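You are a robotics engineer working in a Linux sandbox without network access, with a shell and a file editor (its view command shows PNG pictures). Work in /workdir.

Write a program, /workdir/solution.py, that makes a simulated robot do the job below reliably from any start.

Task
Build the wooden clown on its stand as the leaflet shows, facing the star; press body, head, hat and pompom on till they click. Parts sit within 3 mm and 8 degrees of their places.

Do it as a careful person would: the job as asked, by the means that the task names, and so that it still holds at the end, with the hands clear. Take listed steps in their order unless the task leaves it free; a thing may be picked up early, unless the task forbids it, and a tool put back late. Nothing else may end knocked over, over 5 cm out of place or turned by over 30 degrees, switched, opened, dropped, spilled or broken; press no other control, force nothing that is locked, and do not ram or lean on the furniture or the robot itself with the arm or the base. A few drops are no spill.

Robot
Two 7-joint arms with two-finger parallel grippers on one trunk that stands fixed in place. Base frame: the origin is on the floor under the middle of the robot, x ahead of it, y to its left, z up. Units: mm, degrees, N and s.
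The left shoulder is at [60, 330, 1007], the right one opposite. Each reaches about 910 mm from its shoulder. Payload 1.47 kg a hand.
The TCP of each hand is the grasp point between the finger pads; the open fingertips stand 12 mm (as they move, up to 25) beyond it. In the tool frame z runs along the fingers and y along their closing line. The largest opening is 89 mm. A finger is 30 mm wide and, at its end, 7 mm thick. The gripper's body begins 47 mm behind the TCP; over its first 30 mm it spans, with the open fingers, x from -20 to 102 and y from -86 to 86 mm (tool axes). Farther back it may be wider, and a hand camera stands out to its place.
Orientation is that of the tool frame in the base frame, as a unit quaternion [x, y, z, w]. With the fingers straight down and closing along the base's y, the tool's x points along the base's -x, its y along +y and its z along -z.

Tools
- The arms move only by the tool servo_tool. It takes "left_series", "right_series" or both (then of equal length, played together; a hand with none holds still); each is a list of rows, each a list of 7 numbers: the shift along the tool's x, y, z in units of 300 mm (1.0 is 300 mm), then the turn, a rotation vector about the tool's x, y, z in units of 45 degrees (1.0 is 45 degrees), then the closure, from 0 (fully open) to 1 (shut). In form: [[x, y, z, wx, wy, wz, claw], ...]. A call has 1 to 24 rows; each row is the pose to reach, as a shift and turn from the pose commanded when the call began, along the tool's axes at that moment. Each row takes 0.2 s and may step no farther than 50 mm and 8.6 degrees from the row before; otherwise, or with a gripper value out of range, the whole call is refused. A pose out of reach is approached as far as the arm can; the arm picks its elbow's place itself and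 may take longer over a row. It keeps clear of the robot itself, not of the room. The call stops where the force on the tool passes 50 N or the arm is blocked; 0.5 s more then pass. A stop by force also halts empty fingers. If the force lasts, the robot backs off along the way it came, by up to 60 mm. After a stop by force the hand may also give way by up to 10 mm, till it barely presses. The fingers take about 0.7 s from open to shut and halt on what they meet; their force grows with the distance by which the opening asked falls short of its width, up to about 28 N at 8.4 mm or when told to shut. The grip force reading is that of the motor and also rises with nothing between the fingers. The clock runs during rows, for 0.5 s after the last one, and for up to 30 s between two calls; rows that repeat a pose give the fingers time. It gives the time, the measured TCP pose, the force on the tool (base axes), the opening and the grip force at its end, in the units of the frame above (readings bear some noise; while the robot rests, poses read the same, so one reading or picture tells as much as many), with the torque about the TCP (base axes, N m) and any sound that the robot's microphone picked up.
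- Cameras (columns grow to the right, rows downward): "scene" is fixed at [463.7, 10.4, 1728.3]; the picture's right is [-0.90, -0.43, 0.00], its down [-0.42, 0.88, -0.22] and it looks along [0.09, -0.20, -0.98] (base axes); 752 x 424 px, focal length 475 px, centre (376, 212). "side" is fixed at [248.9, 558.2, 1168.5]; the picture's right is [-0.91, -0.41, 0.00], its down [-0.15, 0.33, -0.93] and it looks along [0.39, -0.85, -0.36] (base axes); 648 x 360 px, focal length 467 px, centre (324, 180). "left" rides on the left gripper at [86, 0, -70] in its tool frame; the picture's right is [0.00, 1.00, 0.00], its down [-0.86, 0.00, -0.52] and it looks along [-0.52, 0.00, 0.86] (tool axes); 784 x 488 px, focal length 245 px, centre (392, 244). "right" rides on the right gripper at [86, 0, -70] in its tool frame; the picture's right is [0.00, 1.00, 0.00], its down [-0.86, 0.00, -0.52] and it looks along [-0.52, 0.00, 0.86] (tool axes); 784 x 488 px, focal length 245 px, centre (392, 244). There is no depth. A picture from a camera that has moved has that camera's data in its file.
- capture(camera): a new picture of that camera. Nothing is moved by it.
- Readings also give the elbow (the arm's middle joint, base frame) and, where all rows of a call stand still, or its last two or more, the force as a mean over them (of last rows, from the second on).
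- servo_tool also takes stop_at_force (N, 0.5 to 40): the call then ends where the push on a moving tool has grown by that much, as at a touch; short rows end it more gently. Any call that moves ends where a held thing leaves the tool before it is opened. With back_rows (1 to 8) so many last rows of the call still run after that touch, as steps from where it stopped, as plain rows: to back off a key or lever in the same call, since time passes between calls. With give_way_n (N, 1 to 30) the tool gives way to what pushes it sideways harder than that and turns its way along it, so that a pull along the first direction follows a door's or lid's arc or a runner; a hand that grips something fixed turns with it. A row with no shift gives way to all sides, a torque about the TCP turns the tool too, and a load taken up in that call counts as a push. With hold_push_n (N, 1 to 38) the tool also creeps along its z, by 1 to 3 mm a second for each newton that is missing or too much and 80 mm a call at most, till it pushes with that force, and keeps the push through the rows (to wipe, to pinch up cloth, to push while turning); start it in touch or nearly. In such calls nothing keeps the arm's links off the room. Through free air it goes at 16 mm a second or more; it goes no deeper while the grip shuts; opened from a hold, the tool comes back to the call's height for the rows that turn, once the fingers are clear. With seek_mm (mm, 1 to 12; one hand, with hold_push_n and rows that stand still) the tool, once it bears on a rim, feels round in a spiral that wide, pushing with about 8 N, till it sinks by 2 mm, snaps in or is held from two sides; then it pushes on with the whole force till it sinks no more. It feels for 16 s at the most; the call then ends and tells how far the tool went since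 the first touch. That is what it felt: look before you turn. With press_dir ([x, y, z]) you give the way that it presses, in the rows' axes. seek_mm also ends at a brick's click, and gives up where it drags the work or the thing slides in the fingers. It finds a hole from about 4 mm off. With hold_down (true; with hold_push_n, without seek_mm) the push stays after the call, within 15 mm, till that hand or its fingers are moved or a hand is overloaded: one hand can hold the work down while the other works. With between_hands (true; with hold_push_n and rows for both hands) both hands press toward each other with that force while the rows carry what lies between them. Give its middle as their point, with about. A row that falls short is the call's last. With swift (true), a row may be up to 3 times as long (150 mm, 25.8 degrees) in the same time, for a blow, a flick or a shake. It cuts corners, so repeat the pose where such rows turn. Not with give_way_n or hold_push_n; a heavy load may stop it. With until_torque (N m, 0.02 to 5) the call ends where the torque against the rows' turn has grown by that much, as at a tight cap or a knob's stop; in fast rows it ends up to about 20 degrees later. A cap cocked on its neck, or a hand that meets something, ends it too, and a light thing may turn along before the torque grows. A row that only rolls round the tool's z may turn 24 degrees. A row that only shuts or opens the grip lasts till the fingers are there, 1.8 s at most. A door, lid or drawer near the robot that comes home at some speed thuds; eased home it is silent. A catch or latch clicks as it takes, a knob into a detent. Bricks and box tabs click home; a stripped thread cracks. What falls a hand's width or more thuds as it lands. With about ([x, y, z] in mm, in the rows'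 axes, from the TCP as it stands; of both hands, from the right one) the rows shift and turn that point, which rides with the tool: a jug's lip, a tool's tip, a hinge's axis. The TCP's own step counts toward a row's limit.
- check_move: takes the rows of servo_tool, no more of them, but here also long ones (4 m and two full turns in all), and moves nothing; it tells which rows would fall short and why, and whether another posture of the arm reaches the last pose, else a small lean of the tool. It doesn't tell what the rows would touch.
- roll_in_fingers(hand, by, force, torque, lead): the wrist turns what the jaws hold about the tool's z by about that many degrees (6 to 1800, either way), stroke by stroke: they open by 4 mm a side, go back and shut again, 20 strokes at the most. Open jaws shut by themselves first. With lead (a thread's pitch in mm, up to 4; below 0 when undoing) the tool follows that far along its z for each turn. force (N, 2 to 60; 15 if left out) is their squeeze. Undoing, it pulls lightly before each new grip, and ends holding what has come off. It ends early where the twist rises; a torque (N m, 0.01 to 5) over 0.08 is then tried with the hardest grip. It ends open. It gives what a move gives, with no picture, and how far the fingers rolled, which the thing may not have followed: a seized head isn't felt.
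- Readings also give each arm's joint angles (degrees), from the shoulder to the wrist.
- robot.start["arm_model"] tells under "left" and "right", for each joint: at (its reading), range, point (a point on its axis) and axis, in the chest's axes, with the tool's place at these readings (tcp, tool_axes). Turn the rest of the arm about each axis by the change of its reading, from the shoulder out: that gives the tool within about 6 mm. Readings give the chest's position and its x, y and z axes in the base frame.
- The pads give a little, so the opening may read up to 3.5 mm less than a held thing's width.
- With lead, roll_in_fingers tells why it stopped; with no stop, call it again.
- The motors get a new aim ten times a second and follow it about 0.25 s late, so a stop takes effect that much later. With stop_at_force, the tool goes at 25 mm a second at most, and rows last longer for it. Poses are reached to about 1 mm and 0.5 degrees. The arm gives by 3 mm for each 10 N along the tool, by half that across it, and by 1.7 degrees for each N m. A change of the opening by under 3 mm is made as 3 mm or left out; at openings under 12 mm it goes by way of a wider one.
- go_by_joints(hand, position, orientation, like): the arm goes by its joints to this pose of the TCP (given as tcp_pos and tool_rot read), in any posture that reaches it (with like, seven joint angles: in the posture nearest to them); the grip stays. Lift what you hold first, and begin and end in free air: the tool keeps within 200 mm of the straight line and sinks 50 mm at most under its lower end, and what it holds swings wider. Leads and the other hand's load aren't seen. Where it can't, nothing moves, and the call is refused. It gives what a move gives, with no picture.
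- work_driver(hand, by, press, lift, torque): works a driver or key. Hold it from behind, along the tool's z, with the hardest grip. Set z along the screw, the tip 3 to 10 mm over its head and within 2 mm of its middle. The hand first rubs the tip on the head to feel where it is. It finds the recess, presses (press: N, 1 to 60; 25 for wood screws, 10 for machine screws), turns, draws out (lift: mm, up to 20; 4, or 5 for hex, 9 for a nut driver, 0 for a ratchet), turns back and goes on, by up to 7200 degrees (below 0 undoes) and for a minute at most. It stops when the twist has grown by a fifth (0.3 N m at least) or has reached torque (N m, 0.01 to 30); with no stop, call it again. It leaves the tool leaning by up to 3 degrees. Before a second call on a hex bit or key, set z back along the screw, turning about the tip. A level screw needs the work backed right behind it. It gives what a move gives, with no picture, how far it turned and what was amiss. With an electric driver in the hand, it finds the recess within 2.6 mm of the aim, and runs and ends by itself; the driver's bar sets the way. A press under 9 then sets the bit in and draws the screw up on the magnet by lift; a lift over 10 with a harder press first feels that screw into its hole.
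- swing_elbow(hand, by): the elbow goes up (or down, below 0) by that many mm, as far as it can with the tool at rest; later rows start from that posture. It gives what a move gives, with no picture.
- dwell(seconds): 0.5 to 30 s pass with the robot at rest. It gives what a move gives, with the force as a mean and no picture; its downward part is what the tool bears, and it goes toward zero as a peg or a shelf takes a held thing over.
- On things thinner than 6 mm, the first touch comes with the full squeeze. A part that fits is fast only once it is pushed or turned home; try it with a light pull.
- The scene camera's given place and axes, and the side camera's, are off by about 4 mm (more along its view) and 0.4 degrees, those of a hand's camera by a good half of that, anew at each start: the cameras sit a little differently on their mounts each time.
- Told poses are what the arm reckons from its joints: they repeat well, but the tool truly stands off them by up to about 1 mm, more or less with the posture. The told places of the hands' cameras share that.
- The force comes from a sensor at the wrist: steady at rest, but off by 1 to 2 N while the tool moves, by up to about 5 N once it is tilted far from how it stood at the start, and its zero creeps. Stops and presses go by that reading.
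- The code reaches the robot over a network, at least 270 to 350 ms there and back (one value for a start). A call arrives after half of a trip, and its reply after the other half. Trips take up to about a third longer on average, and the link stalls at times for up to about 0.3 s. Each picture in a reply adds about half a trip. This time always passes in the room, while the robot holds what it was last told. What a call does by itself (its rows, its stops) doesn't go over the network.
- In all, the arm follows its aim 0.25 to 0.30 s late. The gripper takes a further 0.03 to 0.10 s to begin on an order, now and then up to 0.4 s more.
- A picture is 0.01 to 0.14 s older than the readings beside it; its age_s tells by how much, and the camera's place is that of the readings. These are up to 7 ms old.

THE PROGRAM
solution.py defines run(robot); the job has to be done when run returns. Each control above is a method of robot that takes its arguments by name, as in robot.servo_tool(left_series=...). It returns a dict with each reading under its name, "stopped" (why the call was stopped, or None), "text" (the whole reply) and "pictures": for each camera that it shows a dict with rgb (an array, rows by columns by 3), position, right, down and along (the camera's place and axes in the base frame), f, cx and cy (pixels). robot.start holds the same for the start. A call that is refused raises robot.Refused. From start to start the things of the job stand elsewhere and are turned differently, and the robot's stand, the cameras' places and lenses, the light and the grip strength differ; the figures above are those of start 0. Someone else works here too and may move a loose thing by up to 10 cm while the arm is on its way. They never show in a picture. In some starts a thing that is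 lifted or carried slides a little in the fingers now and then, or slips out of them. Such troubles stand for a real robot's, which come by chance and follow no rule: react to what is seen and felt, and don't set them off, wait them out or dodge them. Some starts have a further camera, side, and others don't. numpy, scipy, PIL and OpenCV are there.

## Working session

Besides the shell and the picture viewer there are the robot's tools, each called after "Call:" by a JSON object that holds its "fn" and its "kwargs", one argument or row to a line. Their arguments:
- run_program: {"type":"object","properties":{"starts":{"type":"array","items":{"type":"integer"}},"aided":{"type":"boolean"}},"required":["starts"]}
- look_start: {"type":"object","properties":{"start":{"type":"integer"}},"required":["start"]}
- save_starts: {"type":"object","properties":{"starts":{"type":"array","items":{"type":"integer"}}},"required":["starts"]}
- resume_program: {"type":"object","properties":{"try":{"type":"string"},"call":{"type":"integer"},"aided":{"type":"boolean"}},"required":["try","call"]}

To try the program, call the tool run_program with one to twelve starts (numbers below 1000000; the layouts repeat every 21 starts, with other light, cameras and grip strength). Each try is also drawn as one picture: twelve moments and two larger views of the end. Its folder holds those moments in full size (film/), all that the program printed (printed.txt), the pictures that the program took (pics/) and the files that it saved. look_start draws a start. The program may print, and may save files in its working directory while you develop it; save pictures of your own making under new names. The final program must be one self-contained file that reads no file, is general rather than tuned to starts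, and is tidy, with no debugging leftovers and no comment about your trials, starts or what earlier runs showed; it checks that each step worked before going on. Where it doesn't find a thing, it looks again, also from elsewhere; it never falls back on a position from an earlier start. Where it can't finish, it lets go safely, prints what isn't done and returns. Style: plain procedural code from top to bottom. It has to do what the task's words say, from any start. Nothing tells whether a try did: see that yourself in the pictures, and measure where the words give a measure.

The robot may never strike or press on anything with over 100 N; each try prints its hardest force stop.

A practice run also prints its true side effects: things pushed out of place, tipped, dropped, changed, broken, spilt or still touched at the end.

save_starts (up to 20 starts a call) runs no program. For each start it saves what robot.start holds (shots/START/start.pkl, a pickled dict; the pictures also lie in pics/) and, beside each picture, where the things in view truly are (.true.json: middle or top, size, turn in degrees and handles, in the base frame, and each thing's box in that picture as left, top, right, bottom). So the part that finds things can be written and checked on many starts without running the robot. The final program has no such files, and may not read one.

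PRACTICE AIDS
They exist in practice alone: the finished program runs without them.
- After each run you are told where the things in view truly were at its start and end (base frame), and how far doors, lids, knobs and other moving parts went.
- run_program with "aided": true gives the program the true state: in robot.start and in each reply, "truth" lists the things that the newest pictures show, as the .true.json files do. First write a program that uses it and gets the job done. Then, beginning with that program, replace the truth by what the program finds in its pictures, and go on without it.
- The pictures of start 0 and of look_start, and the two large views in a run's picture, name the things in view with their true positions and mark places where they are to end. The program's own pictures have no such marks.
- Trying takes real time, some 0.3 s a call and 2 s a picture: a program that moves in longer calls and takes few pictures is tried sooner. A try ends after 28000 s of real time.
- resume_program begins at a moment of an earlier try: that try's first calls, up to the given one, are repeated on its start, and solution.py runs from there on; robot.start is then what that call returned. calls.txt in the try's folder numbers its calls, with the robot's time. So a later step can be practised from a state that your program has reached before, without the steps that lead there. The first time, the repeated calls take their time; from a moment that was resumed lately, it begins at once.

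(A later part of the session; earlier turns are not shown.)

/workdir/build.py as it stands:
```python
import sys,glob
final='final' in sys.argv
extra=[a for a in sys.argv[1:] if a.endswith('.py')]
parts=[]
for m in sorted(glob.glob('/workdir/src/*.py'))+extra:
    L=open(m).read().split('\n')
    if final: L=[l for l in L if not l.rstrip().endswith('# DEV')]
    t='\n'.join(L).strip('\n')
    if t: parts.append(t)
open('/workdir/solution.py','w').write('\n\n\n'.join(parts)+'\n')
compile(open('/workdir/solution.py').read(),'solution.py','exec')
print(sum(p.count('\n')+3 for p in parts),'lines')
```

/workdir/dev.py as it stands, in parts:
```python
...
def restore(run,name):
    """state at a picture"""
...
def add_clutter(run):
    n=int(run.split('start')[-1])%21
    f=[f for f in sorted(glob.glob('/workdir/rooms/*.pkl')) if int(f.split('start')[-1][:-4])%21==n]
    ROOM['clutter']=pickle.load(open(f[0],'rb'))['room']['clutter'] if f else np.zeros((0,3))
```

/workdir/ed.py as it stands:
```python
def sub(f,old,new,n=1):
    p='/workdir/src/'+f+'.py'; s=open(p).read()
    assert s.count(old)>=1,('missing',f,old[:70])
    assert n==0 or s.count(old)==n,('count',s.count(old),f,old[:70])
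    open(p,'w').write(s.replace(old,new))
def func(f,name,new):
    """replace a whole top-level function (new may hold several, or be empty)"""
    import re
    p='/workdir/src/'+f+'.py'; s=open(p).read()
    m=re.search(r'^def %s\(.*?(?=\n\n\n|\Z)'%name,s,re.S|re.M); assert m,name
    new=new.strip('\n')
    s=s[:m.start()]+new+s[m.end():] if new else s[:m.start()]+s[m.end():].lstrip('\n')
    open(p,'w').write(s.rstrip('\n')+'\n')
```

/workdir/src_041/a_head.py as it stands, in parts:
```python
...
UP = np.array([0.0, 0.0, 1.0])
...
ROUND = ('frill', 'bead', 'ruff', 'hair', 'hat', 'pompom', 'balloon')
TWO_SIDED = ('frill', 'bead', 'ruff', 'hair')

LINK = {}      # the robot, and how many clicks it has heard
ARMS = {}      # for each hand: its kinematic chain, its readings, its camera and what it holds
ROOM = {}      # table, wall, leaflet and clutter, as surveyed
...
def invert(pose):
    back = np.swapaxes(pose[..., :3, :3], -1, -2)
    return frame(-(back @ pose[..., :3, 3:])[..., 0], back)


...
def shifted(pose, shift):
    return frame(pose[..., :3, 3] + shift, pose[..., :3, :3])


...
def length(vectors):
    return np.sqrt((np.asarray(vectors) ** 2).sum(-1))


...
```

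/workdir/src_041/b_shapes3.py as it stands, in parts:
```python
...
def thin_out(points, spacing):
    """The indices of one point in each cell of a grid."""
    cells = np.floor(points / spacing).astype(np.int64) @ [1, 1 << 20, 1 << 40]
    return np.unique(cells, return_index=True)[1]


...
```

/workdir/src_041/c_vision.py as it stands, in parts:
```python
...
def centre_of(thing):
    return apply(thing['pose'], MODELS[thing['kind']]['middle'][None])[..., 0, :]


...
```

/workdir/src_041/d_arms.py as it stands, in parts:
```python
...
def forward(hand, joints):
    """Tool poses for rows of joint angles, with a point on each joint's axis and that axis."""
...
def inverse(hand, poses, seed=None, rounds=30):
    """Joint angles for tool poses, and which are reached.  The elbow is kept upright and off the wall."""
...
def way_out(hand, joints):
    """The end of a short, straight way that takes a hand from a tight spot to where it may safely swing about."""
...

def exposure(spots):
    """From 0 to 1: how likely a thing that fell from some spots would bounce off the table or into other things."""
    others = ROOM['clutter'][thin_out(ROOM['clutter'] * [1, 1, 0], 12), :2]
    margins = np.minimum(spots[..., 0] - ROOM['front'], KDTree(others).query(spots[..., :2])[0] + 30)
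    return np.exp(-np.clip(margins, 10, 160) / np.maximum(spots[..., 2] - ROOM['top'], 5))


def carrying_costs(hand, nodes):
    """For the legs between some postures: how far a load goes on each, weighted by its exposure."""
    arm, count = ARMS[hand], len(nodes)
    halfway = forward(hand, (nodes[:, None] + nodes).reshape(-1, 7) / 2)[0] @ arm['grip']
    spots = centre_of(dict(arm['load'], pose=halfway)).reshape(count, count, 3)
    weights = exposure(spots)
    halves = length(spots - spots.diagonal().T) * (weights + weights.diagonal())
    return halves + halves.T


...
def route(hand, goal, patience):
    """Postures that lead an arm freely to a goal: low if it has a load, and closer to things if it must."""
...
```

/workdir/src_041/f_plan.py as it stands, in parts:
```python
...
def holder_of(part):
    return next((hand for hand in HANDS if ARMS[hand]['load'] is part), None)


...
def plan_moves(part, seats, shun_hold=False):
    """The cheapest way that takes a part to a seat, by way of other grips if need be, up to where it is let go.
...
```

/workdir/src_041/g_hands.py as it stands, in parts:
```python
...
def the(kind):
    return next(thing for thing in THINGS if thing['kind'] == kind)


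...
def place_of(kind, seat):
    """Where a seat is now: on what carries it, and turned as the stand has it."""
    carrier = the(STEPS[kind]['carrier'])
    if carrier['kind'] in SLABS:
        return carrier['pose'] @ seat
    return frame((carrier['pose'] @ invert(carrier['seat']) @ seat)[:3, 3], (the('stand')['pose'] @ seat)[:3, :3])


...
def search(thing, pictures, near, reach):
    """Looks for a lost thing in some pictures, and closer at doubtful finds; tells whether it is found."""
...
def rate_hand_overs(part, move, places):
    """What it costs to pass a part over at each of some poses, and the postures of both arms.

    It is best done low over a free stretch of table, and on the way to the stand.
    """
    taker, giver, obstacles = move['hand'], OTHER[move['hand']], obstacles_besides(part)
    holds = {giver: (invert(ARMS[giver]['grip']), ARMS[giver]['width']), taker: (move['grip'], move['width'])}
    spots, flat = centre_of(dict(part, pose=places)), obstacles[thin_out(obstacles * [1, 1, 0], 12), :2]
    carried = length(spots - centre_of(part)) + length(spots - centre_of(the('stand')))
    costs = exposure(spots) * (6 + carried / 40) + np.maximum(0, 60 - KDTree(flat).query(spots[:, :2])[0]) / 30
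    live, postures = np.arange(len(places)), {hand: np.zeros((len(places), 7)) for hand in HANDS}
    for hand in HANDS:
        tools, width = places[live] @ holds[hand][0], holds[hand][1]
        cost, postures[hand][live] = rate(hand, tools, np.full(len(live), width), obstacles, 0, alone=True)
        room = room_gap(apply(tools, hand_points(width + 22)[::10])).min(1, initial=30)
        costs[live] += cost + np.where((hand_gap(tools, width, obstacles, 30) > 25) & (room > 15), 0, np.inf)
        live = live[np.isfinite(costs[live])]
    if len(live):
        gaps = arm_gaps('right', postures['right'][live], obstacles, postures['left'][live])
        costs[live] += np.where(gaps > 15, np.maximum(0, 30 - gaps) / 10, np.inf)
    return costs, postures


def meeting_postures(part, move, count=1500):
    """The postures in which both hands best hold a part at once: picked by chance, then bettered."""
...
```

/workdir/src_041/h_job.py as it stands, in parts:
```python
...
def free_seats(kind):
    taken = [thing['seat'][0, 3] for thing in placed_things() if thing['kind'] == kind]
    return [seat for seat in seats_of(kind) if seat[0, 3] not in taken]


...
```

```bash
cd /workdir && cat > /tmp/e.py <<'E'
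from ed import *
sub('d_arms','''def exposure(spots):
    """From 0 to 1: how likely a thing that fell from some spots would bounce off the table or into other things."""
    others = ROOM['clutter'][thin_out(ROOM['clutter'] * [1, 1, 0], 12), :2]
    margins = np.minimum(spots[..., 0] - ROOM['front'], KDTree(others).query(spots[..., :2])[0] + 30)
    return np.exp(-np.clip(margins, 10, 160) / np.maximum(spots[..., 2] - ROOM['top'], 5))''',
'''def exposure(part, spots):
    """How likely a part that fell from some spots would bounce off the table or into other things."""
    others, rolling = ROOM['clutter'][thin_out(ROOM['clutter'] * [1, 1, 0], 12), :2], ROLLING.get(part['kind'], 1)
    margins = np.minimum(spots[..., 0] - ROOM['front'], rolling * (KDTree(others).query(spots[..., :2])[0] + 30))
    falls = np.maximum(spots[..., 2] - ROOM['top'], 5)
    return rolling ** 2 * np.exp(-np.clip(margins / rolling, 10, 160) / falls)''')
sub('d_arms','weights = exposure(spots)',"weights = exposure(arm['load'], spots)")
sub('g_hands','costs = exposure(spots)',"costs = exposure(part, spots)")
sub('a_head',"TWO_SIDED = ('frill', 'bead', 'ruff', 'hair')\n","TWO_SIDED = ('frill', 'bead', 'ruff', 'hair')\nROLLING = dict(head=1.7)        # so many times as far as other parts these roll when they fall\n")
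E
cp /tmp/e.py e.py; ./py e.py; cat > /tmp/s.py <<'E'
exec(open('/workdir/dev.py').read())
import re
DEV['out']=open('/dev/null','w')
th=np.radians(np.arange(2.5,90,5))
def poff(p):
    fall=max(1,p[2]-760); m=max(5,p[0]-488)
    return np.exp(-m/np.cos(th)/(2*fall+8)).mean()/2
def path_risk(hand,way):
    q=np.concatenate([np.linspace(a,b,20) for a,b in zip(way,way[1:])])
    P=centre_of(dict(ARMS[hand]['load'],pose=forward(hand,q)[0]@ARMS[hand]['grip']))
    d=length(np.diff(P,axis=0)); r=np.array([poff(p) for p in P[1:]])
    return np.array([d.sum(),(d*r).sum(),len(way)-1])
for run in sys.argv[1:]:
    run='041_start'+run
    L=open(f'runs/{run}/log.txt').read().split('\n')
    i=next(i for i,l in enumerate(L) if re.search('== head (pass|mount)',l))
    name=[re.search(r'picture (p\d+)',l)[1] for l in L[:i] if '] picture' in l][-1]
    for roll in (1,1.7,2.3):
        ROLLING['head']=roll; res=[]
        for rep in range(2):
            restore(run,name); add_clutter(run)
            part=the('head'); hand=holder_of(part); ARMS[hand]['width']=46.4
            part['pose']=ARMS[hand]['pose']@ARMS[hand]['grip']
            moves=plan_moves(part,[place_of('head',s) for s in free_seats('head')]); tot=np.zeros(3); t0=time.time(); spot=None
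            try:
              for mv in moves:
                if mv['action']=='pass':
                    po=meeting_postures(part,mv); arm=ARMS[hand]
                    start=way_out(hand,arm['joints']); arm['joints']=start
                    tot+=path_risk(hand,[start]+route(hand,way_out(hand,po[hand]),400))
                    part['pose']=forward(hand,po[hand])[0][0]@arm['grip']; spot=centre_of(part)
                    arm.update(load=None,joints=arm['parked']); hand=mv['hand']
                    ARMS[hand].update(load=part,joints=po[hand],grip=invert(mv['grip']),opening=44,width=46.4)
                elif mv['action']=='mount':
                    arm=ARMS[hand]; tool=mv['place']@invert(arm['grip'])
                    goal=inverse(hand,shifted(tool,27*UP),mv['posture'],14)[0][0]
                    start=way_out(hand,arm['joints']); arm['joints']=start
                    tot+=path_risk(hand,[start]+route(hand,way_out(hand,goal),400))
            except Setback as e: print('  ',e)
            print(run,roll,[m['action'] for m in moves],spot,'len %.0f risk*len %.1f mean %.3f legs %d'%(tot[0],tot[1],tot[1]/max(tot[0],1),tot[2]),'%.0fs'%(time.time()-t0),flush=True)
E
(./py /tmp/s.py 169 170 172 173 174 > /tmp/o1 2>&1 & ./py /tmp/s.py 175 176 177 178 179 180 > /tmp/o2 2>&1; wait); cat /tmp/o1 /tmp/o2
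```

```text
041_start169 1 ['pass', 'mount'] [ 649.39 -137.61  918.02] len 659 risk*len 58.2 mean 0.088 legs 5 15s
041_start169 1 ['pass', 'mount'] [ 651.54 -152.42  931.95] len 441 risk*len 67.0 mean 0.152 legs 4 14s
041_start169 1.7 ['pass', 'mount'] [ 644.02 -160.25  919.19] len 329 risk*len 40.9 mean 0.124 legs 6 11s
041_start169 1.7 ['pass', 'mount'] [ 614.04 -160.95  904.45] len 514 risk*len 85.1 mean 0.166 legs 7 15s
041_start169 2.3 ['pass', 'mount'] [ 648.08 -157.48  928.02] len 344 risk*len 40.6 mean 0.118 legs 6 8s
041_start169 2.3 ['pass', 'mount'] [ 645.54 -197.03  919.95] len 335 risk*len 41.5 mean 0.124 legs 6 7s
041_start170 1 ['pass', 'mount'] [582.49 -63.61 829.19] len 534 risk*len 72.5 mean 0.136 legs 6 7s
041_start170 1 ['pass', 'mount'] [ 572.56 -106.93  833.  ] len 530 risk*len 73.4 mean 0.139 legs 7 7s
041_start170 1.7 ['pass', 'mount'] [ 724.95 -149.63  925.53] len 374 risk*len 41.0 mean 0.109 legs 6 5s
041_start170 1.7 ['pass', 'mount'] [ 699.64 -197.3   929.55] len 400 risk*len 42.3 mean 0.106 legs 7 5s
041_start170 2.3 ['pass', 'mount'] [ 734.49 -171.35  908.98] len 451 risk*len 42.1 mean 0.093 legs 8 5s
041_start170 2.3 ['pass', 'mount'] [ 583.06 -125.94  820.68] len 502 risk*len 66.3 mean 0.132 legs 8 6s
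041_start172 1 ['mount'] None len 321 risk*len 27.7 mean 0.086 legs 3 3s
041_start172 1 ['mount'] None len 320 risk*len 28.9 mean 0.090 legs 4 2s
041_start172 1.7 ['mount'] None len 337 risk*len 21.3 mean 0.063 legs 4 1s
041_start172 1.7 ['mount'] None len 288 risk*len 23.0 mean 0.080 legs 4 2s
041_start172 2.3 ['mount'] None len 276 risk*len 22.0 mean 0.080 legs 5 3s
041_start172 2.3 ['mount'] None len 320 risk*len 22.6 mean 0.071 legs 4 3s
041_start173 1 ['pass', 'mount'] [ 627.64 -116.83  824.1 ] len 507 risk*len 47.4 mean 0.093 legs 6 5s
041_start173 1 ['pass', 'mount'] [650.28  65.49 924.82] len 527 risk*len 53.1 mean 0.101 legs 3 7s
041_start173 1.7 ['pass', 'mount'] [ 594.93 -126.16  866.69] len 460 risk*len 61.3 mean 0.133 legs 7 5s
041_start173 1.7 ['pass', 'mount'] [693.28  82.21 908.84] len 541 risk*len 47.0 mean 0.087 legs 5 4s
041_start173 2.3 ['pass', 'mount'] [ 647.72 -124.44  899.08] len 397 risk*len 49.6 mean 0.125 legs 5 4s
041_start173 2.3 ['pass', 'mount'] [ 596.06 -175.    838.16] len 452 risk*len 56.3 mean 0.125 legs 5 5s
041_start174 1 ['pass', 'mount'] [597.7  -66.87 799.6 ] len 616 risk*len 68.7 mean 0.111 legs 7 7s
041_start174 1 ['pass', 'mount'] [603.33 -92.49 804.06] len 520 risk*len 69.5 mean 0.134 legs 6 7s
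041_start174 1.7 ['pass', 'mount'] [ 586.68 -102.85  815.5 ] len 479 risk*len 65.9 mean 0.138 legs 8 6s
041_start174 1.7 ['pass', 'mount'] [596.02 -98.79 834.23] len 450 risk*len 67.6 mean 0.150 legs 8 6s
041_start174 2.3 ['pass', 'mount'] [ 596.88 -100.69  815.41] len 439 risk*len 59.3 mean 0.135 legs 7 5s
041_start174 2.3 ['pass', 'mount'] [624.94 -70.59 820.81] len 460 risk*len 55.1 mean 0.120 legs 8 6s
041_start175 1 ['mount'] None len 341 risk*len 50.3 mean 0.148 legs 3 1s
041_start175 1 ['mount'] None len 283 risk*len 51.4 mean 0.182 legs 3 1s
041_start175 1.7 ['mount'] None len 297 risk*len 43.9 mean 0.148 legs 3 1s
041_start175 1.7 ['mount'] None len 326 risk*len 46.5 mean 0.143 legs 3 1s
041_start175 2.3 ['mount'] None len 295 risk*len 44.0 mean 0.149 legs 3 1s
041_start175 2.3 ['mount'] None len 274 risk*len 48.8 mean 0.178 legs 3 1s
041_start176 1 ['pass', 'mount'] [ 595.91 -111.59  819.49] len 466 risk*len 56.6 mean 0.122 legs 7 6s
041_start176 1 ['pass', 'mount'] [ 576.03 -104.38  801.89] len 505 risk*len 54.9 mean 0.109 legs 7 8s
041_start176 1.7 ['pass', 'mount'] [714.77 -95.88 918.79] len 200 risk*len 26.0 mean 0.130 legs 4 5s
041_start176 1.7 ['pass', 'mount'] [697.07 -78.3  932.69] len 295 risk*len 41.9 mean 0.142 legs 7 5s
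041_start176 2.3 ['pass', 'mount'] [613.97 -89.28 843.05] len 499 risk*len 71.6 mean 0.144 legs 7 8s
041_start176 2.3 ['pass', 'mount'] [ 629.55 -105.49  868.2 ] len 373 risk*len 53.0 mean 0.142 legs 7 7s
041_start177 1 ['pass', 'mount'] [628.53 -50.08 925.08] len 444 risk*len 71.7 mean 0.161 legs 6 5s
041_start177 1 ['pass', 'mount'] [599.91 -44.43 884.85] len 486 risk*len 75.6 mean 0.156 legs 7 6s
041_start177 1.7 ['pass', 'mount'] [ 601.8  -111.69  867.44] len 387 risk*len 55.0 mean 0.142 legs 8 5s
041_start177 1.7 ['pass', 'mount'] [598.01 -96.79 872.46] len 407 risk*len 69.0 mean 0.170 legs 8 5s
041_start177 2.3 ['pass', 'mount'] [572.89 -79.03 843.31] len 425 risk*len 62.3 mean 0.147 legs 8 5s
041_start177 2.3 ['pass', 'mount'] [ 594.96 -116.5   828.98] len 473 risk*len 64.6 mean 0.137 legs 10 5s
041_start178 1 ['pass', 'mount'] [592.03 -90.93 828.73] len 480 risk*len 77.5 mean 0.162 legs 8 7s
041_start178 1 ['pass', 'mount'] [601.58 -99.2  809.37] len 525 risk*len 66.0 mean 0.126 legs 7 5s
041_start178 1.7 ['pass', 'mount'] [ 590.66 -114.84  814.33] len 469 risk*len 65.0 mean 0.139 legs 7 6s
041_start178 1.7 ['pass', 'mount'] [ 605.1  -115.08  816.76] len 475 risk*len 69.4 mean 0.146 legs 7 7s
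041_start178 2.3 ['pass', 'mount'] [ 589.24 -119.3   803.66] len 438 risk*len 67.0 mean 0.153 legs 8 7s
041_start178 2.3 ['pass', 'mount'] [ 589.5  -138.33  813.19] len 431 risk*len 61.0 mean 0.141 legs 8 6s
041_start179 1 ['pass', 'mount'] [573.73 -29.78 829.54] len 606 risk*len 66.5 mean 0.110 legs 7 9s
041_start179 1 ['pass', 'mount'] [575.31 -71.16 872.86] len 531 risk*len 60.1 mean 0.113 legs 4 5s
041_start179 1.7 ['pass', 'mount'] [574.31 -68.65 794.05] len 607 risk*len 56.3 mean 0.093 legs 8 12s
041_start179 1.7 ['pass', 'mount'] [615.69  17.89 866.99] len 579 risk*len 73.8 mean 0.127 legs 7 11s
041_start179 2.3 ['pass', 'mount'] [ 598.23 -107.48  800.5 ] len 586 risk*len 48.8 mean 0.083 legs 8 12s
041_start179 2.3 ['pass', 'mount'] [ 616.41 -141.97  872.22] len 472 risk*len 50.6 mean 0.107 legs 6 6s
041_start180 1 ['pass', 'mount'] [ 618.25 -118.44  884.87] len 395 risk*len 78.5 mean 0.199 legs 6 7s
041_start180 1 ['pass', 'mount'] [ 626.65 -187.58  880.82] len 354 risk*len 64.8 mean 0.183 legs 5 5s
041_start180 1.7 ['pass', 'mount'] [ 609.23 -192.81  879.11] len 299 risk*len 55.2 mean 0.185 legs 5 5s
041_start180 1.7 ['pass', 'mount'] [ 589.82 -217.79  841.45] len 276 risk*len 45.7 mean 0.165 legs 5 6s
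041_start180 2.3 ['pass', 'mount'] [ 569.58 -185.    838.76] len 346 risk*len 59.6 mean 0.173 legs 7 6s
041_start180 2.3 ['pass', 'mount'] [ 590.14 -127.16  849.77] len 370 risk*len 71.8 mean 0.194 legs 7 7s
```

```bash
cd /workdir && cp src_041/*.py src/ && ./py build.py final && cmp solution.py final_042.py && ./py build.py && rm -rf runs/044_* runs/037_* runs/038_* && du -sh runs
```

```text
3018 lines
3103 lines
4.9G	runs
```

Call:
{"fn": "run_program", "kwargs": {
  "starts": [193,194,195,196,197,198,199,200,201,202,203,204]
}}

```text
start 193: the program ran to its end; ended at 1847 s after 1094 calls; force stops 0; side effects: none; picture: runs/045_start193/film.png
truly, at the start (base frame, mm): doll stand middle [698.0, -105.0, 777.0], turned 173.0 degrees; clown shoe middle [524.0, 100.0, 747.0], turned 141.0 degrees; ankle frill middle [537.0, -43.0, 744.0], turned -142.0 degrees; striped leg bead middle [692.0, 136.0, 752.0], turned -63.0 degrees; clown arm middle [759.0, 50.0, 750.0], turned -176.0 degrees; clown shoe middle [829.0, -401.0, 747.0], turned 166.0 degrees; ankle frill middle [581.0, -315.0, 744.0], turned 121.0 degrees; striped leg bead middle [569.0, 165.0, 752.0], turned 154.0 degrees; clown arm middle [636.0, -38.0, 750.0], turned 73.0 degrees; neck ruff middle [539.0, -379.0, 744.0], turned -173.0 degrees; yarn hair ring middle [551.0, -180.0, 744.0], turned 29.0 degrees; wooden balloon middle [725.0, 67.0, 801.0], turned -90.0 degrees; clown body middle [674.0, -209.0, 759.0], turned 86.0 degrees; clown head middle [765.0, -288.0, 756.0], turned -108.0 degrees; clown hat middle [658.0, -382.0, 756.0], turned -40.0 degrees; pompom middle [796.0, -59.0, 748.0], turned 101.0 degrees
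truly, at the end (base frame, mm): doll stand middle [701.0, -105.0, 777.0], turned 173.0 degrees; clown shoe middle [718.0, -97.0, 760.0], turned 172.0 degrees; ankle frill middle [687.0, -103.0, 771.0], turned 71.0 degrees; striped leg bead middle [687.0, -103.0, 787.0], turned -41.0 degrees; clown arm middle [739.0, -109.0, 840.0], turned -8.0 degrees; clown shoe middle [688.0, -92.0, 760.0], turned 174.0 degrees; ankle frill middle [716.0, -107.0, 771.0], turned 50.0 degrees; striped leg bead middle [716.0, -107.0, 787.0], turned 82.0 degrees; clown arm middle [664.0, -100.0, 840.0], turned 172.0 degrees; neck ruff middle [701.0, -104.0, 857.0], turned -110.0 degrees; yarn hair ring middle [702.0, -104.0, 905.0], turned -69.0 degrees; wooden balloon middle [655.0, -131.0, 800.0], turned -33.0 degrees; clown body middle [701.0, -105.0, 837.0], turned 173.0 degrees; clown head middle [702.0, -102.0, 891.0], turned 174.0 degrees; clown hat middle [702.0, -104.0, 926.0], turned 75.0 degrees; pompom middle [702.0, -104.0, 943.0], turned 107.0 degrees
the shoe slipped out of the right hand
the clown is built

start 194: the program ran to its end; ended at 325 s after 162 calls; force stops 0; side effects: clown shoe on the floor; picture: runs/045_start194/film.png
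truly, at the start (base frame, mm): doll stand middle [669.0, -18.0, 777.0], turned -80.0 degrees; clown shoe middle [545.0, -324.0, 747.0], turned 89.0 degrees; ankle frill middle [781.0, -59.0, 744.0], turned -60.0 degrees; striped leg bead middle [673.0, 180.0, 752.0], turned -120.0 degrees; clown arm middle [569.0, 57.0, 750.0], turned 125.0 degrees; clown shoe middle [797.0, -199.0, 747.0], turned 175.0 degrees; ankle frill middle [743.0, -185.0, 744.0], turned 81.0 degrees; striped leg bead middle [576.0, 176.0, 752.0], turned 77.0 degrees; clown arm middle [774.0, 105.0, 745.0], turned 171.0 degrees; neck ruff middle [613.0, -143.0, 744.0], turned 21.0 degrees; yarn hair ring middle [566.0, -216.0, 744.0], turned -176.0 degrees; wooden balloon middle [725.0, 117.0, 801.0], turned -90.0 degrees; clown body middle [643.0, -296.0, 759.0], turned -94.0 degrees; clown head middle [750.0, -292.0, 756.0], turned -152.0 degrees; clown hat middle [765.0, -110.0, 756.0], turned -74.0 degrees; pompom middle [588.0, 53.0, 748.0], turned 108.0 degrees
truly, at the end (base frame, mm): doll stand middle [722.0, 16.0, 777.0], turned -79.0 degrees; clown shoe middle [264.0, 293.0, 6.0], turned 120.0 degrees; ankle frill middle [781.0, -59.0, 744.0], turned -60.0 degrees; striped leg bead middle [673.0, 180.0, 752.0], turned -120.0 degrees; clown arm middle [569.0, 57.0, 750.0], turned 125.0 degrees; clown shoe middle [797.0, -199.0, 747.0], turned 175.0 degrees; ankle frill middle [743.0, -185.0, 744.0], turned 81.0 degrees; striped leg bead middle [576.0, 176.0, 752.0], turned 77.0 degrees; clown arm middle [774.0, 105.0, 745.0], turned 171.0 degrees; neck ruff middle [613.0, -143.0, 744.0], turned 21.0 degrees; yarn hair ring middle [566.0, -216.0, 744.0], turned -176.0 degrees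; wooden balloon middle [725.0, 117.0, 801.0], turned -90.0 degrees; clown body middle [643.0, -296.0, 759.0], turned -94.0 degrees; clown head middle [750.0, -292.0, 756.0], turned -152.0 degrees; clown hat middle [765.0, -110.0, 756.0], turned -74.0 degrees; pompom middle [588.0, 53.0, 748.0], turned 108.0 degrees
the shoe slipped out of the right hand
no hand gets at the shoe
no hand gets at the shoe
no hand gets at the shoe
no hand gets at the shoe
no hand gets at the shoe
no hand gets at the shoe
no hand gets at the shoe
no hand gets at the shoe
no hand gets at the shoe
no hand gets at the shoe
no hand gets at the shoe
no hand gets at the shoe
no hand gets at the shoe
no hand gets at the shoe
no hand gets at the shoe
no hand gets at the shoe
no hand gets at the shoe
no hand gets at the shoe
no hand gets at the shoe
no hand gets at the shoe
no hand gets at the shoe
no hand gets at the shoe
no hand gets at the shoe
no hand gets at the shoe
no hand gets at the shoe
no hand gets at the shoe
not done: the balloon is not mounted
not done: the body is not mounted
not done: the head is not mounted
not done: the ruff is not mounted
not done: the hair is not mounted
not done: the hat is not mounted
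not done: the shoe is not mounted
not done: the shoe is not mounted
not done: the arm is not mounted
not done: the arm is not mounted
not done: the bead is not mounted
not done: the bead is not mounted
not done: the frill is not mounted
not done: the frill is not mounted
not done: the pompom is not mounted
the clown is not finished

start 195: the program ran to its end; ended at 1800 s after 1005 calls; force stops 0; side effects: none; picture: runs/045_start195/film.png
truly, at the start (base frame, mm): doll stand middle [726.0, -87.0, 777.0], turned -112.0 degrees; clown shoe middle [730.0, 54.0, 747.0], turned -53.0 degrees; ankle frill middle [539.0, 210.0, 744.0], turned -160.0 degrees; striped leg bead middle [622.0, 188.0, 752.0], turned 95.0 degrees; clown arm middle [551.0, 17.0, 751.0], turned -8.0 degrees; clown shoe middle [792.0, 56.0, 747.0], turned -134.0 degrees; ankle frill middle [599.0, -30.0, 744.0], turned -104.0 degrees; striped leg bead middle [769.0, -213.0, 752.0], turned -173.0 degrees; clown arm middle [566.0, -17.0, 752.0], turned 114.0 degrees; neck ruff middle [584.0, -174.0, 744.0], turned -121.0 degrees; yarn hair ring middle [620.0, -385.0, 744.0], turned -45.0 degrees; wooden balloon middle [725.0, 117.0, 801.0], turned -90.0 degrees; clown body middle [717.0, -344.0, 759.0], turned 173.0 degrees; clown head middle [555.0, -270.0, 756.0], turned 72.0 degrees; clown hat middle [657.0, -219.0, 756.0], turned 1.0 degrees; pompom middle [674.0, 47.0, 748.0], turned -152.0 degrees
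truly, at the end (base frame, mm): doll stand middle [723.0, -83.0, 777.0], turned -113.0 degrees; clown shoe middle [708.0, -93.0, 760.0], turned -113.0 degrees; ankle frill middle [717.0, -97.0, 771.0], turned 116.0 degrees; striped leg bead middle [728.0, -69.0, 787.0], turned 122.0 degrees; clown arm middle [709.0, -118.0, 840.0], turned -112.0 degrees; clown shoe middle [720.0, -66.0, 760.0], turned -115.0 degrees; ankle frill middle [729.0, -69.0, 771.0], turned -50.0 degrees; striped leg bead middle [718.0, -97.0, 787.0], turned 170.0 degrees; clown arm middle [737.0, -49.0, 840.0], turned 68.0 degrees; neck ruff middle [722.0, -83.0, 857.0], turned 7.0 degrees; yarn hair ring middle [723.0, -83.0, 905.0], turned 1.0 degrees; wooden balloon middle [733.0, -129.0, 800.0], turned 6.0 degrees; clown body middle [723.0, -83.0, 837.0], turned -113.0 degrees; clown head middle [720.0, -82.0, 891.0], turned -113.0 degrees; clown hat middle [723.0, -83.0, 926.0], turned -38.0 degrees; pompom middle [723.0, -83.0, 943.0], turned -109.0 degrees
the clown is built

start 196: the program ran to its end; ended at 2060 s after 1204 calls; force stops 0; side effects: none; picture: runs/045_start196/film.png
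truly, at the start (base frame, mm): doll stand middle [631.0, -70.0, 777.0], turned 158.0 degrees; clown shoe middle [518.0, -112.0, 747.0], turned -65.0 degrees; ankle frill middle [632.0, -171.0, 744.0], turned -98.0 degrees; striped leg bead middle [592.0, 30.0, 752.0], turned -10.0 degrees; clown arm middle [530.0, 112.0, 745.0], turned -9.0 degrees; clown shoe middle [768.0, -54.0, 747.0], turned -170.0 degrees; ankle frill middle [755.0, -305.0, 744.0], turned 45.0 degrees; striped leg bead middle [781.0, -168.0, 752.0], turned -26.0 degrees; clown arm middle [639.0, 124.0, 750.0], turned 70.0 degrees; neck ruff middle [527.0, -270.0, 744.0], turned -81.0 degrees; yarn hair ring middle [539.0, -342.0, 744.0], turned -176.0 degrees; wooden balloon middle [725.0, 67.0, 801.0], turned -90.0 degrees; clown body middle [790.0, 21.0, 759.0], turned -2.0 degrees; clown head middle [606.0, -265.0, 756.0], turned 174.0 degrees; clown hat middle [705.0, -173.0, 756.0], turned 108.0 degrees; pompom middle [715.0, -390.0, 748.0], turned -99.0 degrees
truly, at the end (base frame, mm): doll stand middle [631.0, -69.0, 777.0], turned 157.0 degrees; clown shoe middle [649.0, -65.0, 760.0], turned 156.0 degrees; ankle frill middle [646.0, -75.0, 771.0], turned 167.0 degrees; striped leg bead middle [618.0, -63.0, 787.0], turned -138.0 degrees; clown arm middle [666.0, -83.0, 840.0], turned -22.0 degrees; clown shoe middle [622.0, -54.0, 760.0], turned 157.0 degrees; ankle frill middle [618.0, -63.0, 771.0], turned 82.0 degrees; striped leg bead middle [645.0, -74.0, 787.0], turned -34.0 degrees; clown arm middle [596.0, -54.0, 840.0], turned 158.0 degrees; neck ruff middle [631.0, -68.0, 857.0], turned 165.0 degrees; yarn hair ring middle [631.0, -68.0, 905.0], turned -113.0 degrees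; wooden balloon middle [583.0, -75.0, 800.0], turned -26.0 degrees; clown body middle [631.0, -69.0, 837.0], turned 157.0 degrees; clown head middle [632.0, -66.0, 891.0], turned 160.0 degrees; clown hat middle [631.0, -68.0, 926.0], turned 99.0 degrees; pompom middle [631.0, -68.0, 943.0], turned 71.0 degrees
the right hand got no hold of the shoe
the body slipped out of the right hand
the arm missed its peg
the arm missed its peg
the head has slid in the fingers
the clown is built

start 197: the program ran to its end; ended at 1858 s after 1000 calls; force stops 0; side effects: none; picture: runs/045_start197/film.png
truly, at the start (base frame, mm): doll stand middle [700.0, -45.0, 777.0], turned -90.0 degrees; clown shoe middle [532.0, -30.0, 747.0], turned -112.0 degrees; ankle frill middle [757.0, 46.0, 744.0], turned 51.0 degrees; striped leg bead middle [603.0, -167.0, 752.0], turned -131.0 degrees; clown arm middle [629.0, -257.0, 745.0], turned 43.0 degrees; clown shoe middle [668.0, -142.0, 747.0], turned 74.0 degrees; ankle frill middle [665.0, 190.0, 744.0], turned 106.0 degrees; striped leg bead middle [616.0, 52.0, 752.0], turned -128.0 degrees; clown arm middle [578.0, -12.0, 745.0], turned 38.0 degrees; neck ruff middle [762.0, -195.0, 744.0], turned -171.0 degrees; yarn hair ring middle [597.0, -34.0, 744.0], turned -3.0 degrees; wooden balloon middle [725.0, 117.0, 801.0], turned -90.0 degrees; clown body middle [637.0, -326.0, 759.0], turned -154.0 degrees; clown head middle [772.0, -46.0, 756.0], turned -122.0 degrees; clown hat middle [750.0, -295.0, 756.0], turned 22.0 degrees; pompom middle [510.0, 89.0, 748.0], turned 103.0 degrees
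truly, at the end (base frame, mm): doll stand middle [700.0, -46.0, 777.0], turned -89.0 degrees; clown shoe middle [689.0, -61.0, 760.0], turned -89.0 degrees; ankle frill middle [700.0, -61.0, 771.0], turned -75.0 degrees; striped leg bead middle [700.0, -61.0, 787.0], turned -156.0 degrees; clown arm middle [699.0, -84.0, 840.0], turned -91.0 degrees; clown shoe middle [690.0, -32.0, 760.0], turned -88.0 degrees; ankle frill middle [700.0, -31.0, 771.0], turned -28.0 degrees; striped leg bead middle [700.0, -31.0, 787.0], turned -3.0 degrees; clown arm middle [699.0, -8.0, 840.0], turned 92.0 degrees; neck ruff middle [699.0, -46.0, 857.0], turned -109.0 degrees; yarn hair ring middle [700.0, -45.0, 905.0], turned 3.0 degrees; wooden balloon middle [724.0, -87.0, 800.0], turned 2.0 degrees; clown body middle [700.0, -46.0, 837.0], turned -90.0 degrees; clown head middle [697.0, -46.0, 891.0], turned -90.0 degrees; clown hat middle [700.0, -45.0, 926.0], turned 135.0 degrees; pompom middle [701.0, -45.0, 943.0], turned 45.0 degrees
the clown is built

start 198: the program ran to its end; ended at 1897 s after 1093 calls; force stops 0; side effects: none; picture: runs/045_start198/film.png
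truly, at the start (base frame, mm): doll stand middle [706.0, -52.0, 777.0], turned -92.0 degrees; clown shoe middle [568.0, -361.0, 747.0], turned 70.0 degrees; ankle frill middle [596.0, -208.0, 744.0], turned 27.0 degrees; striped leg bead middle [629.0, -121.0, 752.0], turned 100.0 degrees; clown arm middle [756.0, 69.0, 745.0], turned -135.0 degrees; clown shoe middle [705.0, -143.0, 747.0], turned 89.0 degrees; ankle frill middle [527.0, -141.0, 744.0], turned -56.0 degrees; striped leg bead middle [567.0, -58.0, 752.0], turned -111.0 degrees; clown arm middle [586.0, 179.0, 750.0], turned 4.0 degrees; neck ruff middle [681.0, -313.0, 744.0], turned 120.0 degrees; yarn hair ring middle [785.0, -309.0, 744.0], turned 75.0 degrees; wooden balloon middle [725.0, 117.0, 801.0], turned -90.0 degrees; clown body middle [815.0, -104.0, 759.0], turned 149.0 degrees; clown head middle [702.0, -185.0, 756.0], turned 73.0 degrees; clown hat middle [774.0, -240.0, 756.0], turned 171.0 degrees; pompom middle [628.0, 41.0, 748.0], turned -1.0 degrees
truly, at the end (base frame, mm): doll stand middle [702.0, -52.0, 777.0], turned -93.0 degrees; clown shoe middle [693.0, -37.0, 760.0], turned -92.0 degrees; ankle frill middle [704.0, -37.0, 771.0], turned 85.0 degrees; striped leg bead middle [702.0, -67.0, 787.0], turned 109.0 degrees; clown arm middle [700.0, -90.0, 840.0], turned -96.0 degrees; clown shoe middle [692.0, -66.0, 760.0], turned -93.0 degrees; ankle frill middle [702.0, -67.0, 771.0], turned 136.0 degrees; striped leg bead middle [703.0, -38.0, 787.0], turned -83.0 degrees; clown arm middle [705.0, -15.0, 840.0], turned 85.0 degrees; neck ruff middle [703.0, -52.0, 857.0], turned -97.0 degrees; yarn hair ring middle [703.0, -51.0, 905.0], turned 92.0 degrees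; wooden balloon middle [728.0, -96.0, 800.0], turned -3.0 degrees; clown body middle [702.0, -52.0, 837.0], turned -93.0 degrees; clown head middle [700.0, -52.0, 891.0], turned -93.0 degrees; clown hat middle [703.0, -52.0, 926.0], turned -146.0 degrees; pompom middle [704.0, -52.0, 943.0], turned 67.0 degrees
the shoe has slid in the fingers
the arm missed its peg
the arm has slid in the fingers
the clown is built

start 199: the program ran to its end; ended at 1951 s after 1072 calls; force stops 0; side effects: none; picture: runs/045_start199/film.png
truly, at the start (base frame, mm): doll stand middle [698.0, -131.0, 777.0], turned -89.0 degrees; clown shoe middle [577.0, -15.0, 747.0], turned -2.0 degrees; ankle frill middle [563.0, -169.0, 744.0], turned 151.0 degrees; striped leg bead middle [522.0, -66.0, 752.0], turned -155.0 degrees; clown arm middle [715.0, 70.0, 750.0], turned 127.0 degrees; clown shoe middle [544.0, -218.0, 747.0], turned -102.0 degrees; ankle frill middle [597.0, -88.0, 744.0], turned -163.0 degrees; striped leg bead middle [806.0, -165.0, 752.0], turned -71.0 degrees; clown arm middle [646.0, 143.0, 757.0], turned -36.0 degrees; neck ruff middle [725.0, -369.0, 744.0], turned -32.0 degrees; yarn hair ring middle [742.0, -237.0, 744.0], turned 69.0 degrees; wooden balloon middle [725.0, 117.0, 801.0], turned -90.0 degrees; clown body middle [819.0, -14.0, 759.0], turned 102.0 degrees; clown head middle [531.0, -317.0, 756.0], turned 96.0 degrees; clown hat middle [643.0, -262.0, 756.0], turned -94.0 degrees; pompom middle [646.0, 197.0, 748.0], turned -110.0 degrees
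truly, at the end (base frame, mm): doll stand middle [699.0, -129.0, 777.0], turned -89.0 degrees; clown shoe middle [689.0, -114.0, 760.0], turned -88.0 degrees; ankle frill middle [699.0, -143.0, 771.0], turned -8.0 degrees; striped leg bead middle [699.0, -114.0, 787.0], turned 128.0 degrees; clown arm middle [700.0, -167.0, 840.0], turned -87.0 degrees; clown shoe middle [690.0, -144.0, 760.0], turned -89.0 degrees; ankle frill middle [699.0, -114.0, 771.0], turned -133.0 degrees; striped leg bead middle [700.0, -144.0, 787.0], turned -25.0 degrees; clown arm middle [698.0, -91.0, 840.0], turned 91.0 degrees; neck ruff middle [700.0, -129.0, 857.0], turned 78.0 degrees; yarn hair ring middle [699.0, -129.0, 905.0], turned 27.0 degrees; wooden balloon middle [731.0, -169.0, 800.0], turned -151.0 degrees; clown body middle [699.0, -129.0, 837.0], turned -89.0 degrees; clown head middle [696.0, -129.0, 891.0], turned -89.0 degrees; clown hat middle [699.0, -129.0, 926.0], turned -43.0 degrees; pompom middle [699.0, -129.0, 943.0], turned -77.0 degrees
the left hand got no hold of the arm
the clown is built

start 200: the program ran to its end; ended at 1841 s after 1034 calls; force stops 0; side effects: none; picture: runs/045_start200/film.png
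truly, at the start (base frame, mm): doll stand middle [700.0, -45.0, 777.0], turned -90.0 degrees; clown shoe middle [763.0, -186.0, 747.0], turned 120.0 degrees; ankle frill middle [664.0, -151.0, 744.0], turned -113.0 degrees; striped leg bead middle [590.0, 185.0, 752.0], turned -82.0 degrees; clown arm middle [754.0, -59.0, 747.0], turned -122.0 degrees; clown shoe middle [586.0, -151.0, 747.0], turned -167.0 degrees; ankle frill middle [535.0, 23.0, 744.0], turned 159.0 degrees; striped leg bead middle [597.0, -4.0, 752.0], turned 143.0 degrees; clown arm middle [585.0, -51.0, 752.0], turned 134.0 degrees; neck ruff middle [554.0, -269.0, 744.0], turned 174.0 degrees; yarn hair ring middle [683.0, -335.0, 744.0], turned -179.0 degrees; wooden balloon middle [725.0, 117.0, 801.0], turned -90.0 degrees; clown body middle [782.0, 8.0, 759.0], turned -7.0 degrees; clown head middle [782.0, -335.0, 756.0], turned -26.0 degrees; clown hat middle [693.0, -225.0, 756.0], turned -114.0 degrees; pompom middle [763.0, -232.0, 748.0], turned 107.0 degrees
truly, at the end (base frame, mm): doll stand middle [698.0, -45.0, 777.0], turned -91.0 degrees; clown shoe middle [688.0, -30.0, 760.0], turned -90.0 degrees; ankle frill middle [698.0, -29.0, 771.0], turned -107.0 degrees; striped leg bead middle [699.0, -30.0, 787.0], turned -28.0 degrees; clown arm middle [698.0, -82.0, 840.0], turned -90.0 degrees; clown shoe middle [688.0, -60.0, 760.0], turned -91.0 degrees; ankle frill middle [698.0, -59.0, 771.0], turned 137.0 degrees; striped leg bead middle [698.0, -59.0, 787.0], turned -162.0 degrees; clown arm middle [699.0, -7.0, 840.0], turned 90.0 degrees; neck ruff middle [698.0, -45.0, 857.0], turned -18.0 degrees; yarn hair ring middle [698.0, -45.0, 905.0], turned -75.0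 degrees; wooden balloon middle [729.0, -88.0, 800.0], turned -1.0 degrees; clown body middle [698.0, -45.0, 837.0], turned -91.0 degrees; clown head middle [695.0, -45.0, 891.0], turned -91.0 degrees; clown hat middle [699.0, -44.0, 926.0], turned -43.0 degrees; pompom middle [699.0, -44.0, 943.0], turned 150.0 degrees
the clown is built

start 201: the program ran to its end; ended at 1853 s after 1031 calls; force stops 0; side effects: none; picture: runs/045_start201/film.png
truly, at the start (base frame, mm): doll stand middle [700.0, -145.0, 777.0], turned -90.0 degrees; clown shoe middle [776.0, -308.0, 747.0], turned -132.0 degrees; ankle frill middle [650.0, -52.0, 744.0], turned -60.0 degrees; striped leg bead middle [560.0, 121.0, 752.0], turned -8.0 degrees; clown arm middle [613.0, -110.0, 745.0], turned 32.0 degrees; clown shoe middle [805.0, -83.0, 747.0], turned 122.0 degrees; ankle frill middle [565.0, -444.0, 744.0], turned -180.0 degrees; striped leg bead middle [594.0, -215.0, 752.0], turned -74.0 degrees; clown arm middle [747.0, -229.0, 745.0], turned 134.0 degrees; neck ruff middle [626.0, -293.0, 744.0], turned -80.0 degrees; yarn hair ring middle [798.0, -166.0, 744.0], turned -35.0 degrees; wooden balloon middle [725.0, 17.0, 801.0], turned -90.0 degrees; clown body middle [654.0, -451.0, 759.0], turned -116.0 degrees; clown head middle [560.0, -306.0, 756.0], turned 2.0 degrees; clown hat middle [573.0, -162.0, 756.0], turned 29.0 degrees; pompom middle [693.0, -51.0, 748.0], turned 95.0 degrees
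truly, at the end (base frame, mm): doll stand middle [702.0, -141.0, 777.0], turned -90.0 degrees; clown shoe middle [692.0, -126.0, 760.0], turned -90.0 degrees; ankle frill middle [702.0, -127.0, 771.0], turned 43.0 degrees; striped leg bead middle [702.0, -156.0, 787.0], turned 13.0 degrees; clown arm middle [703.0, -104.0, 840.0], turned 88.0 degrees; clown shoe middle [693.0, -156.0, 760.0], turned -91.0 degrees; ankle frill middle [702.0, -156.0, 771.0], turned 40.0 degrees; striped leg bead middle [702.0, -126.0, 787.0], turned -78.0 degrees; clown arm middle [703.0, -179.0, 840.0], turned -88.0 degrees; neck ruff middle [702.0, -141.0, 857.0], turned -17.0 degrees; yarn hair ring middle [702.0, -141.0, 905.0], turned -86.0 degrees; wooden balloon middle [734.0, -181.0, 800.0], turned 41.0 degrees; clown body middle [702.0, -141.0, 837.0], turned -89.0 degrees; clown head middle [700.0, -141.0, 891.0], turned -89.0 degrees; clown hat middle [703.0, -141.0, 926.0], turned -115.0 degrees; pompom middle [703.0, -141.0, 943.0], turned 147.0 degrees
the clown is built

start 202: the program ran to its end; ended at 1834 s after 1088 calls; force stops 0; side effects: none; picture: runs/045_start202/film.png
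truly, at the start (base frame, mm): doll stand middle [678.0, 11.0, 777.0], turned 176.0 degrees; clown shoe middle [796.0, 135.0, 747.0], turned -128.0 degrees; ankle frill middle [796.0, -9.0, 744.0], turned 1.0 degrees; striped leg bead middle [755.0, -221.0, 752.0], turned 61.0 degrees; clown arm middle [613.0, 35.0, 747.0], turned 71.0 degrees; clown shoe middle [629.0, -106.0, 747.0], turned -19.0 degrees; ankle frill middle [664.0, -184.0, 744.0], turned 58.0 degrees; striped leg bead middle [568.0, -147.0, 752.0], turned -83.0 degrees; clown arm middle [628.0, 109.0, 758.0], turned 97.0 degrees; neck ruff middle [677.0, -353.0, 744.0], turned -8.0 degrees; yarn hair ring middle [749.0, -138.0, 744.0], turned 62.0 degrees; wooden balloon middle [725.0, 117.0, 801.0], turned -90.0 degrees; clown body middle [582.0, -223.0, 759.0], turned -172.0 degrees; clown head middle [754.0, -329.0, 756.0], turned -135.0 degrees; clown hat middle [608.0, -364.0, 756.0], turned 15.0 degrees; pompom middle [559.0, -42.0, 748.0], turned -47.0 degrees
truly, at the end (base frame, mm): doll stand middle [677.0, 13.0, 777.0], turned 175.0 degrees; clown shoe middle [663.0, 23.0, 760.0], turned 175.0 degrees; ankle frill middle [692.0, 12.0, 771.0], turned 30.0 degrees; striped leg bead middle [692.0, 11.0, 787.0], turned 99.0 degrees; clown arm middle [640.0, 15.0, 840.0], turned 176.0 degrees; clown shoe middle [693.0, 21.0, 760.0], turned 174.0 degrees; ankle frill middle [662.0, 14.0, 771.0], turned 71.0 degrees; striped leg bead middle [662.0, 14.0, 787.0], turned 147.0 degrees; clown arm middle [715.0, 11.0, 840.0], turned -3.0 degrees; neck ruff middle [678.0, 12.0, 857.0], turned 19.0 degrees; yarn hair ring middle [677.0, 13.0, 905.0], turned -176.0 degrees; wooden balloon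 middle [629.0, -15.0, 800.0], turned -32.0 degrees; clown body middle [677.0, 13.0, 837.0], turned 175.0 degrees; clown head middle [677.0, 16.0, 891.0], turned 177.0 degrees; clown hat middle [677.0, 13.0, 926.0], turned 123.0 degrees; pompom middle [677.0, 13.0, 943.0], turned 29.0 degrees
the clown is built

start 203: the program ran to its end; ended at 1152 s after 658 calls; force stops 0; side effects: none; picture: runs/045_start203/film.png
truly, at the start (base frame, mm): doll stand middle [683.0, -47.0, 777.0], turned -1.0 degrees; clown shoe middle [800.0, -13.0, 747.0], turned 53.0 degrees; ankle frill middle [566.0, 57.0, 744.0], turned 85.0 degrees; striped leg bead middle [542.0, 210.0, 752.0], turned -62.0 degrees; clown arm middle [582.0, 113.0, 757.0], turned 100.0 degrees; clown shoe middle [520.0, 74.0, 747.0], turned -171.0 degrees; ankle frill middle [562.0, -62.0, 744.0], turned -31.0 degrees; striped leg bead middle [569.0, 3.0, 752.0], turned 166.0 degrees; clown arm middle [663.0, 160.0, 752.0], turned -10.0 degrees; neck ruff middle [750.0, -272.0, 744.0], turned 125.0 degrees; yarn hair ring middle [733.0, -183.0, 744.0], turned 23.0 degrees; wooden balloon middle [725.0, 117.0, 801.0], turned -90.0 degrees; clown body middle [615.0, -153.0, 759.0], turned 114.0 degrees; clown head middle [812.0, 101.0, 756.0], turned 47.0 degrees; clown hat middle [692.0, -346.0, 756.0], turned 130.0 degrees; pompom middle [826.0, -118.0, 748.0], turned 77.0 degrees
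truly, at the end (base frame, mm): doll stand middle [681.0, -44.0, 777.0], turned -3.0 degrees; clown shoe middle [709.0, 362.0, 753.0], turned -167.0 degrees; ankle frill middle [666.0, -43.0, 758.0], turned 86.0 degrees; striped leg bead middle [666.0, -43.0, 774.0], turned -127.0 degrees; clown arm middle [582.0, 113.0, 757.0], turned 100.0 degrees; clown shoe middle [695.0, -55.0, 760.0], turned -3.0 degrees; ankle frill middle [696.0, -45.0, 771.0], turned -58.0 degrees; striped leg bead middle [696.0, -45.0, 787.0], turned -139.0 degrees; clown arm middle [663.0, 160.0, 752.0], turned -10.0 degrees; neck ruff middle [750.0, -272.0, 744.0], turned 125.0 degrees; yarn hair ring middle [733.0, -183.0, 744.0], turned 23.0 degrees; wooden balloon middle [725.0, 117.0, 801.0], turned -90.0 degrees; clown body middle [615.0, -153.0, 759.0], turned 114.0 degrees; clown head middle [812.0, 101.0, 756.0], turned 47.0 degrees; clown hat middle [692.0, -346.0, 756.0], turned 130.0 degrees; pompom middle [826.0, -118.0, 748.0], turned 77.0 degrees
the shoe slipped out of the right hand
the shoe is nowhere to be seen
the shoe is nowhere to be seen
the shoe is nowhere to be seen
not done: the balloon is not mounted
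not done: the body is not mounted
not done: the ruff is not mounted
not done: the hair is not mounted
not done: the shoe is off its peg
not done: the arm is not mounted
not done: the arm is not mounted
not done: the pompom is not mounted
not done: the head is not mounted
not done: the hat is not mounted
the clown is not finished

start 204: the program ran to its end; ended at 1997 s after 1093 calls; force stops 0; side effects: none; picture: runs/045_start204/film.png
truly, at the start (base frame, mm): doll stand middle [677.0, -88.0, 777.0], turned 83.0 degrees; clown shoe middle [634.0, 41.0, 747.0], turned 145.0 degrees; ankle frill middle [530.0, -19.0, 744.0], turned -177.0 degrees; striped leg bead middle [587.0, -159.0, 752.0], turned -102.0 degrees; clown arm middle [651.0, 171.0, 752.0], turned -83.0 degrees; clown shoe middle [651.0, -345.0, 747.0], turned -179.0 degrees; ankle frill middle [557.0, 195.0, 744.0], turned -168.0 degrees; striped leg bead middle [508.0, 53.0, 752.0], turned -98.0 degrees; clown arm middle [849.0, 10.0, 747.0], turned 72.0 degrees; neck ruff middle [764.0, -244.0, 744.0], turned 33.0 degrees; yarn hair ring middle [808.0, -164.0, 744.0], turned 0.0 degrees; wooden balloon middle [725.0, 117.0, 801.0], turned -90.0 degrees; clown body middle [811.0, -344.0, 759.0], turned -93.0 degrees; clown head middle [664.0, -209.0, 756.0], turned 107.0 degrees; clown hat middle [564.0, -273.0, 756.0], turned 72.0 degrees; pompom middle [729.0, 66.0, 748.0], turned 66.0 degrees
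truly, at the end (base frame, mm): doll stand middle [676.0, -90.0, 777.0], turned 84.0 degrees; clown shoe middle [684.0, -106.0, 760.0], turned 84.0 degrees; ankle frill middle [674.0, -104.0, 771.0], turned 138.0 degrees; striped leg bead middle [674.0, -104.0, 787.0], turned 88.0 degrees; clown arm middle [671.0, -127.0, 840.0], turned -100.0 degrees; clown shoe middle [688.0, -76.0, 760.0], turned 84.0 degrees; ankle frill middle [678.0, -75.0, 771.0], turned -61.0 degrees; striped leg bead middle [677.0, -75.0, 787.0], turned -136.0 degrees; clown arm middle [679.0, -52.0, 840.0], turned 87.0 degrees; neck ruff middle [677.0, -90.0, 857.0], turned 137.0 degrees; yarn hair ring middle [676.0, -91.0, 905.0], turned -17.0 degrees; wooden balloon middle [655.0, -49.0, 800.0], turned -114.0 degrees; clown body middle [676.0, -90.0, 837.0], turned 84.0 degrees; clown head middle [679.0, -90.0, 891.0], turned 85.0 degrees; clown hat middle [676.0, -91.0, 926.0], turned -88.0 degrees; pompom middle [676.0, -91.0, 943.0], turned 75.0 degrees
the frill slipped out of the right hand
the arm has slid in the fingers
the arm has slid in the fingers
the arm has slid in the fingers
the clown is built
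```

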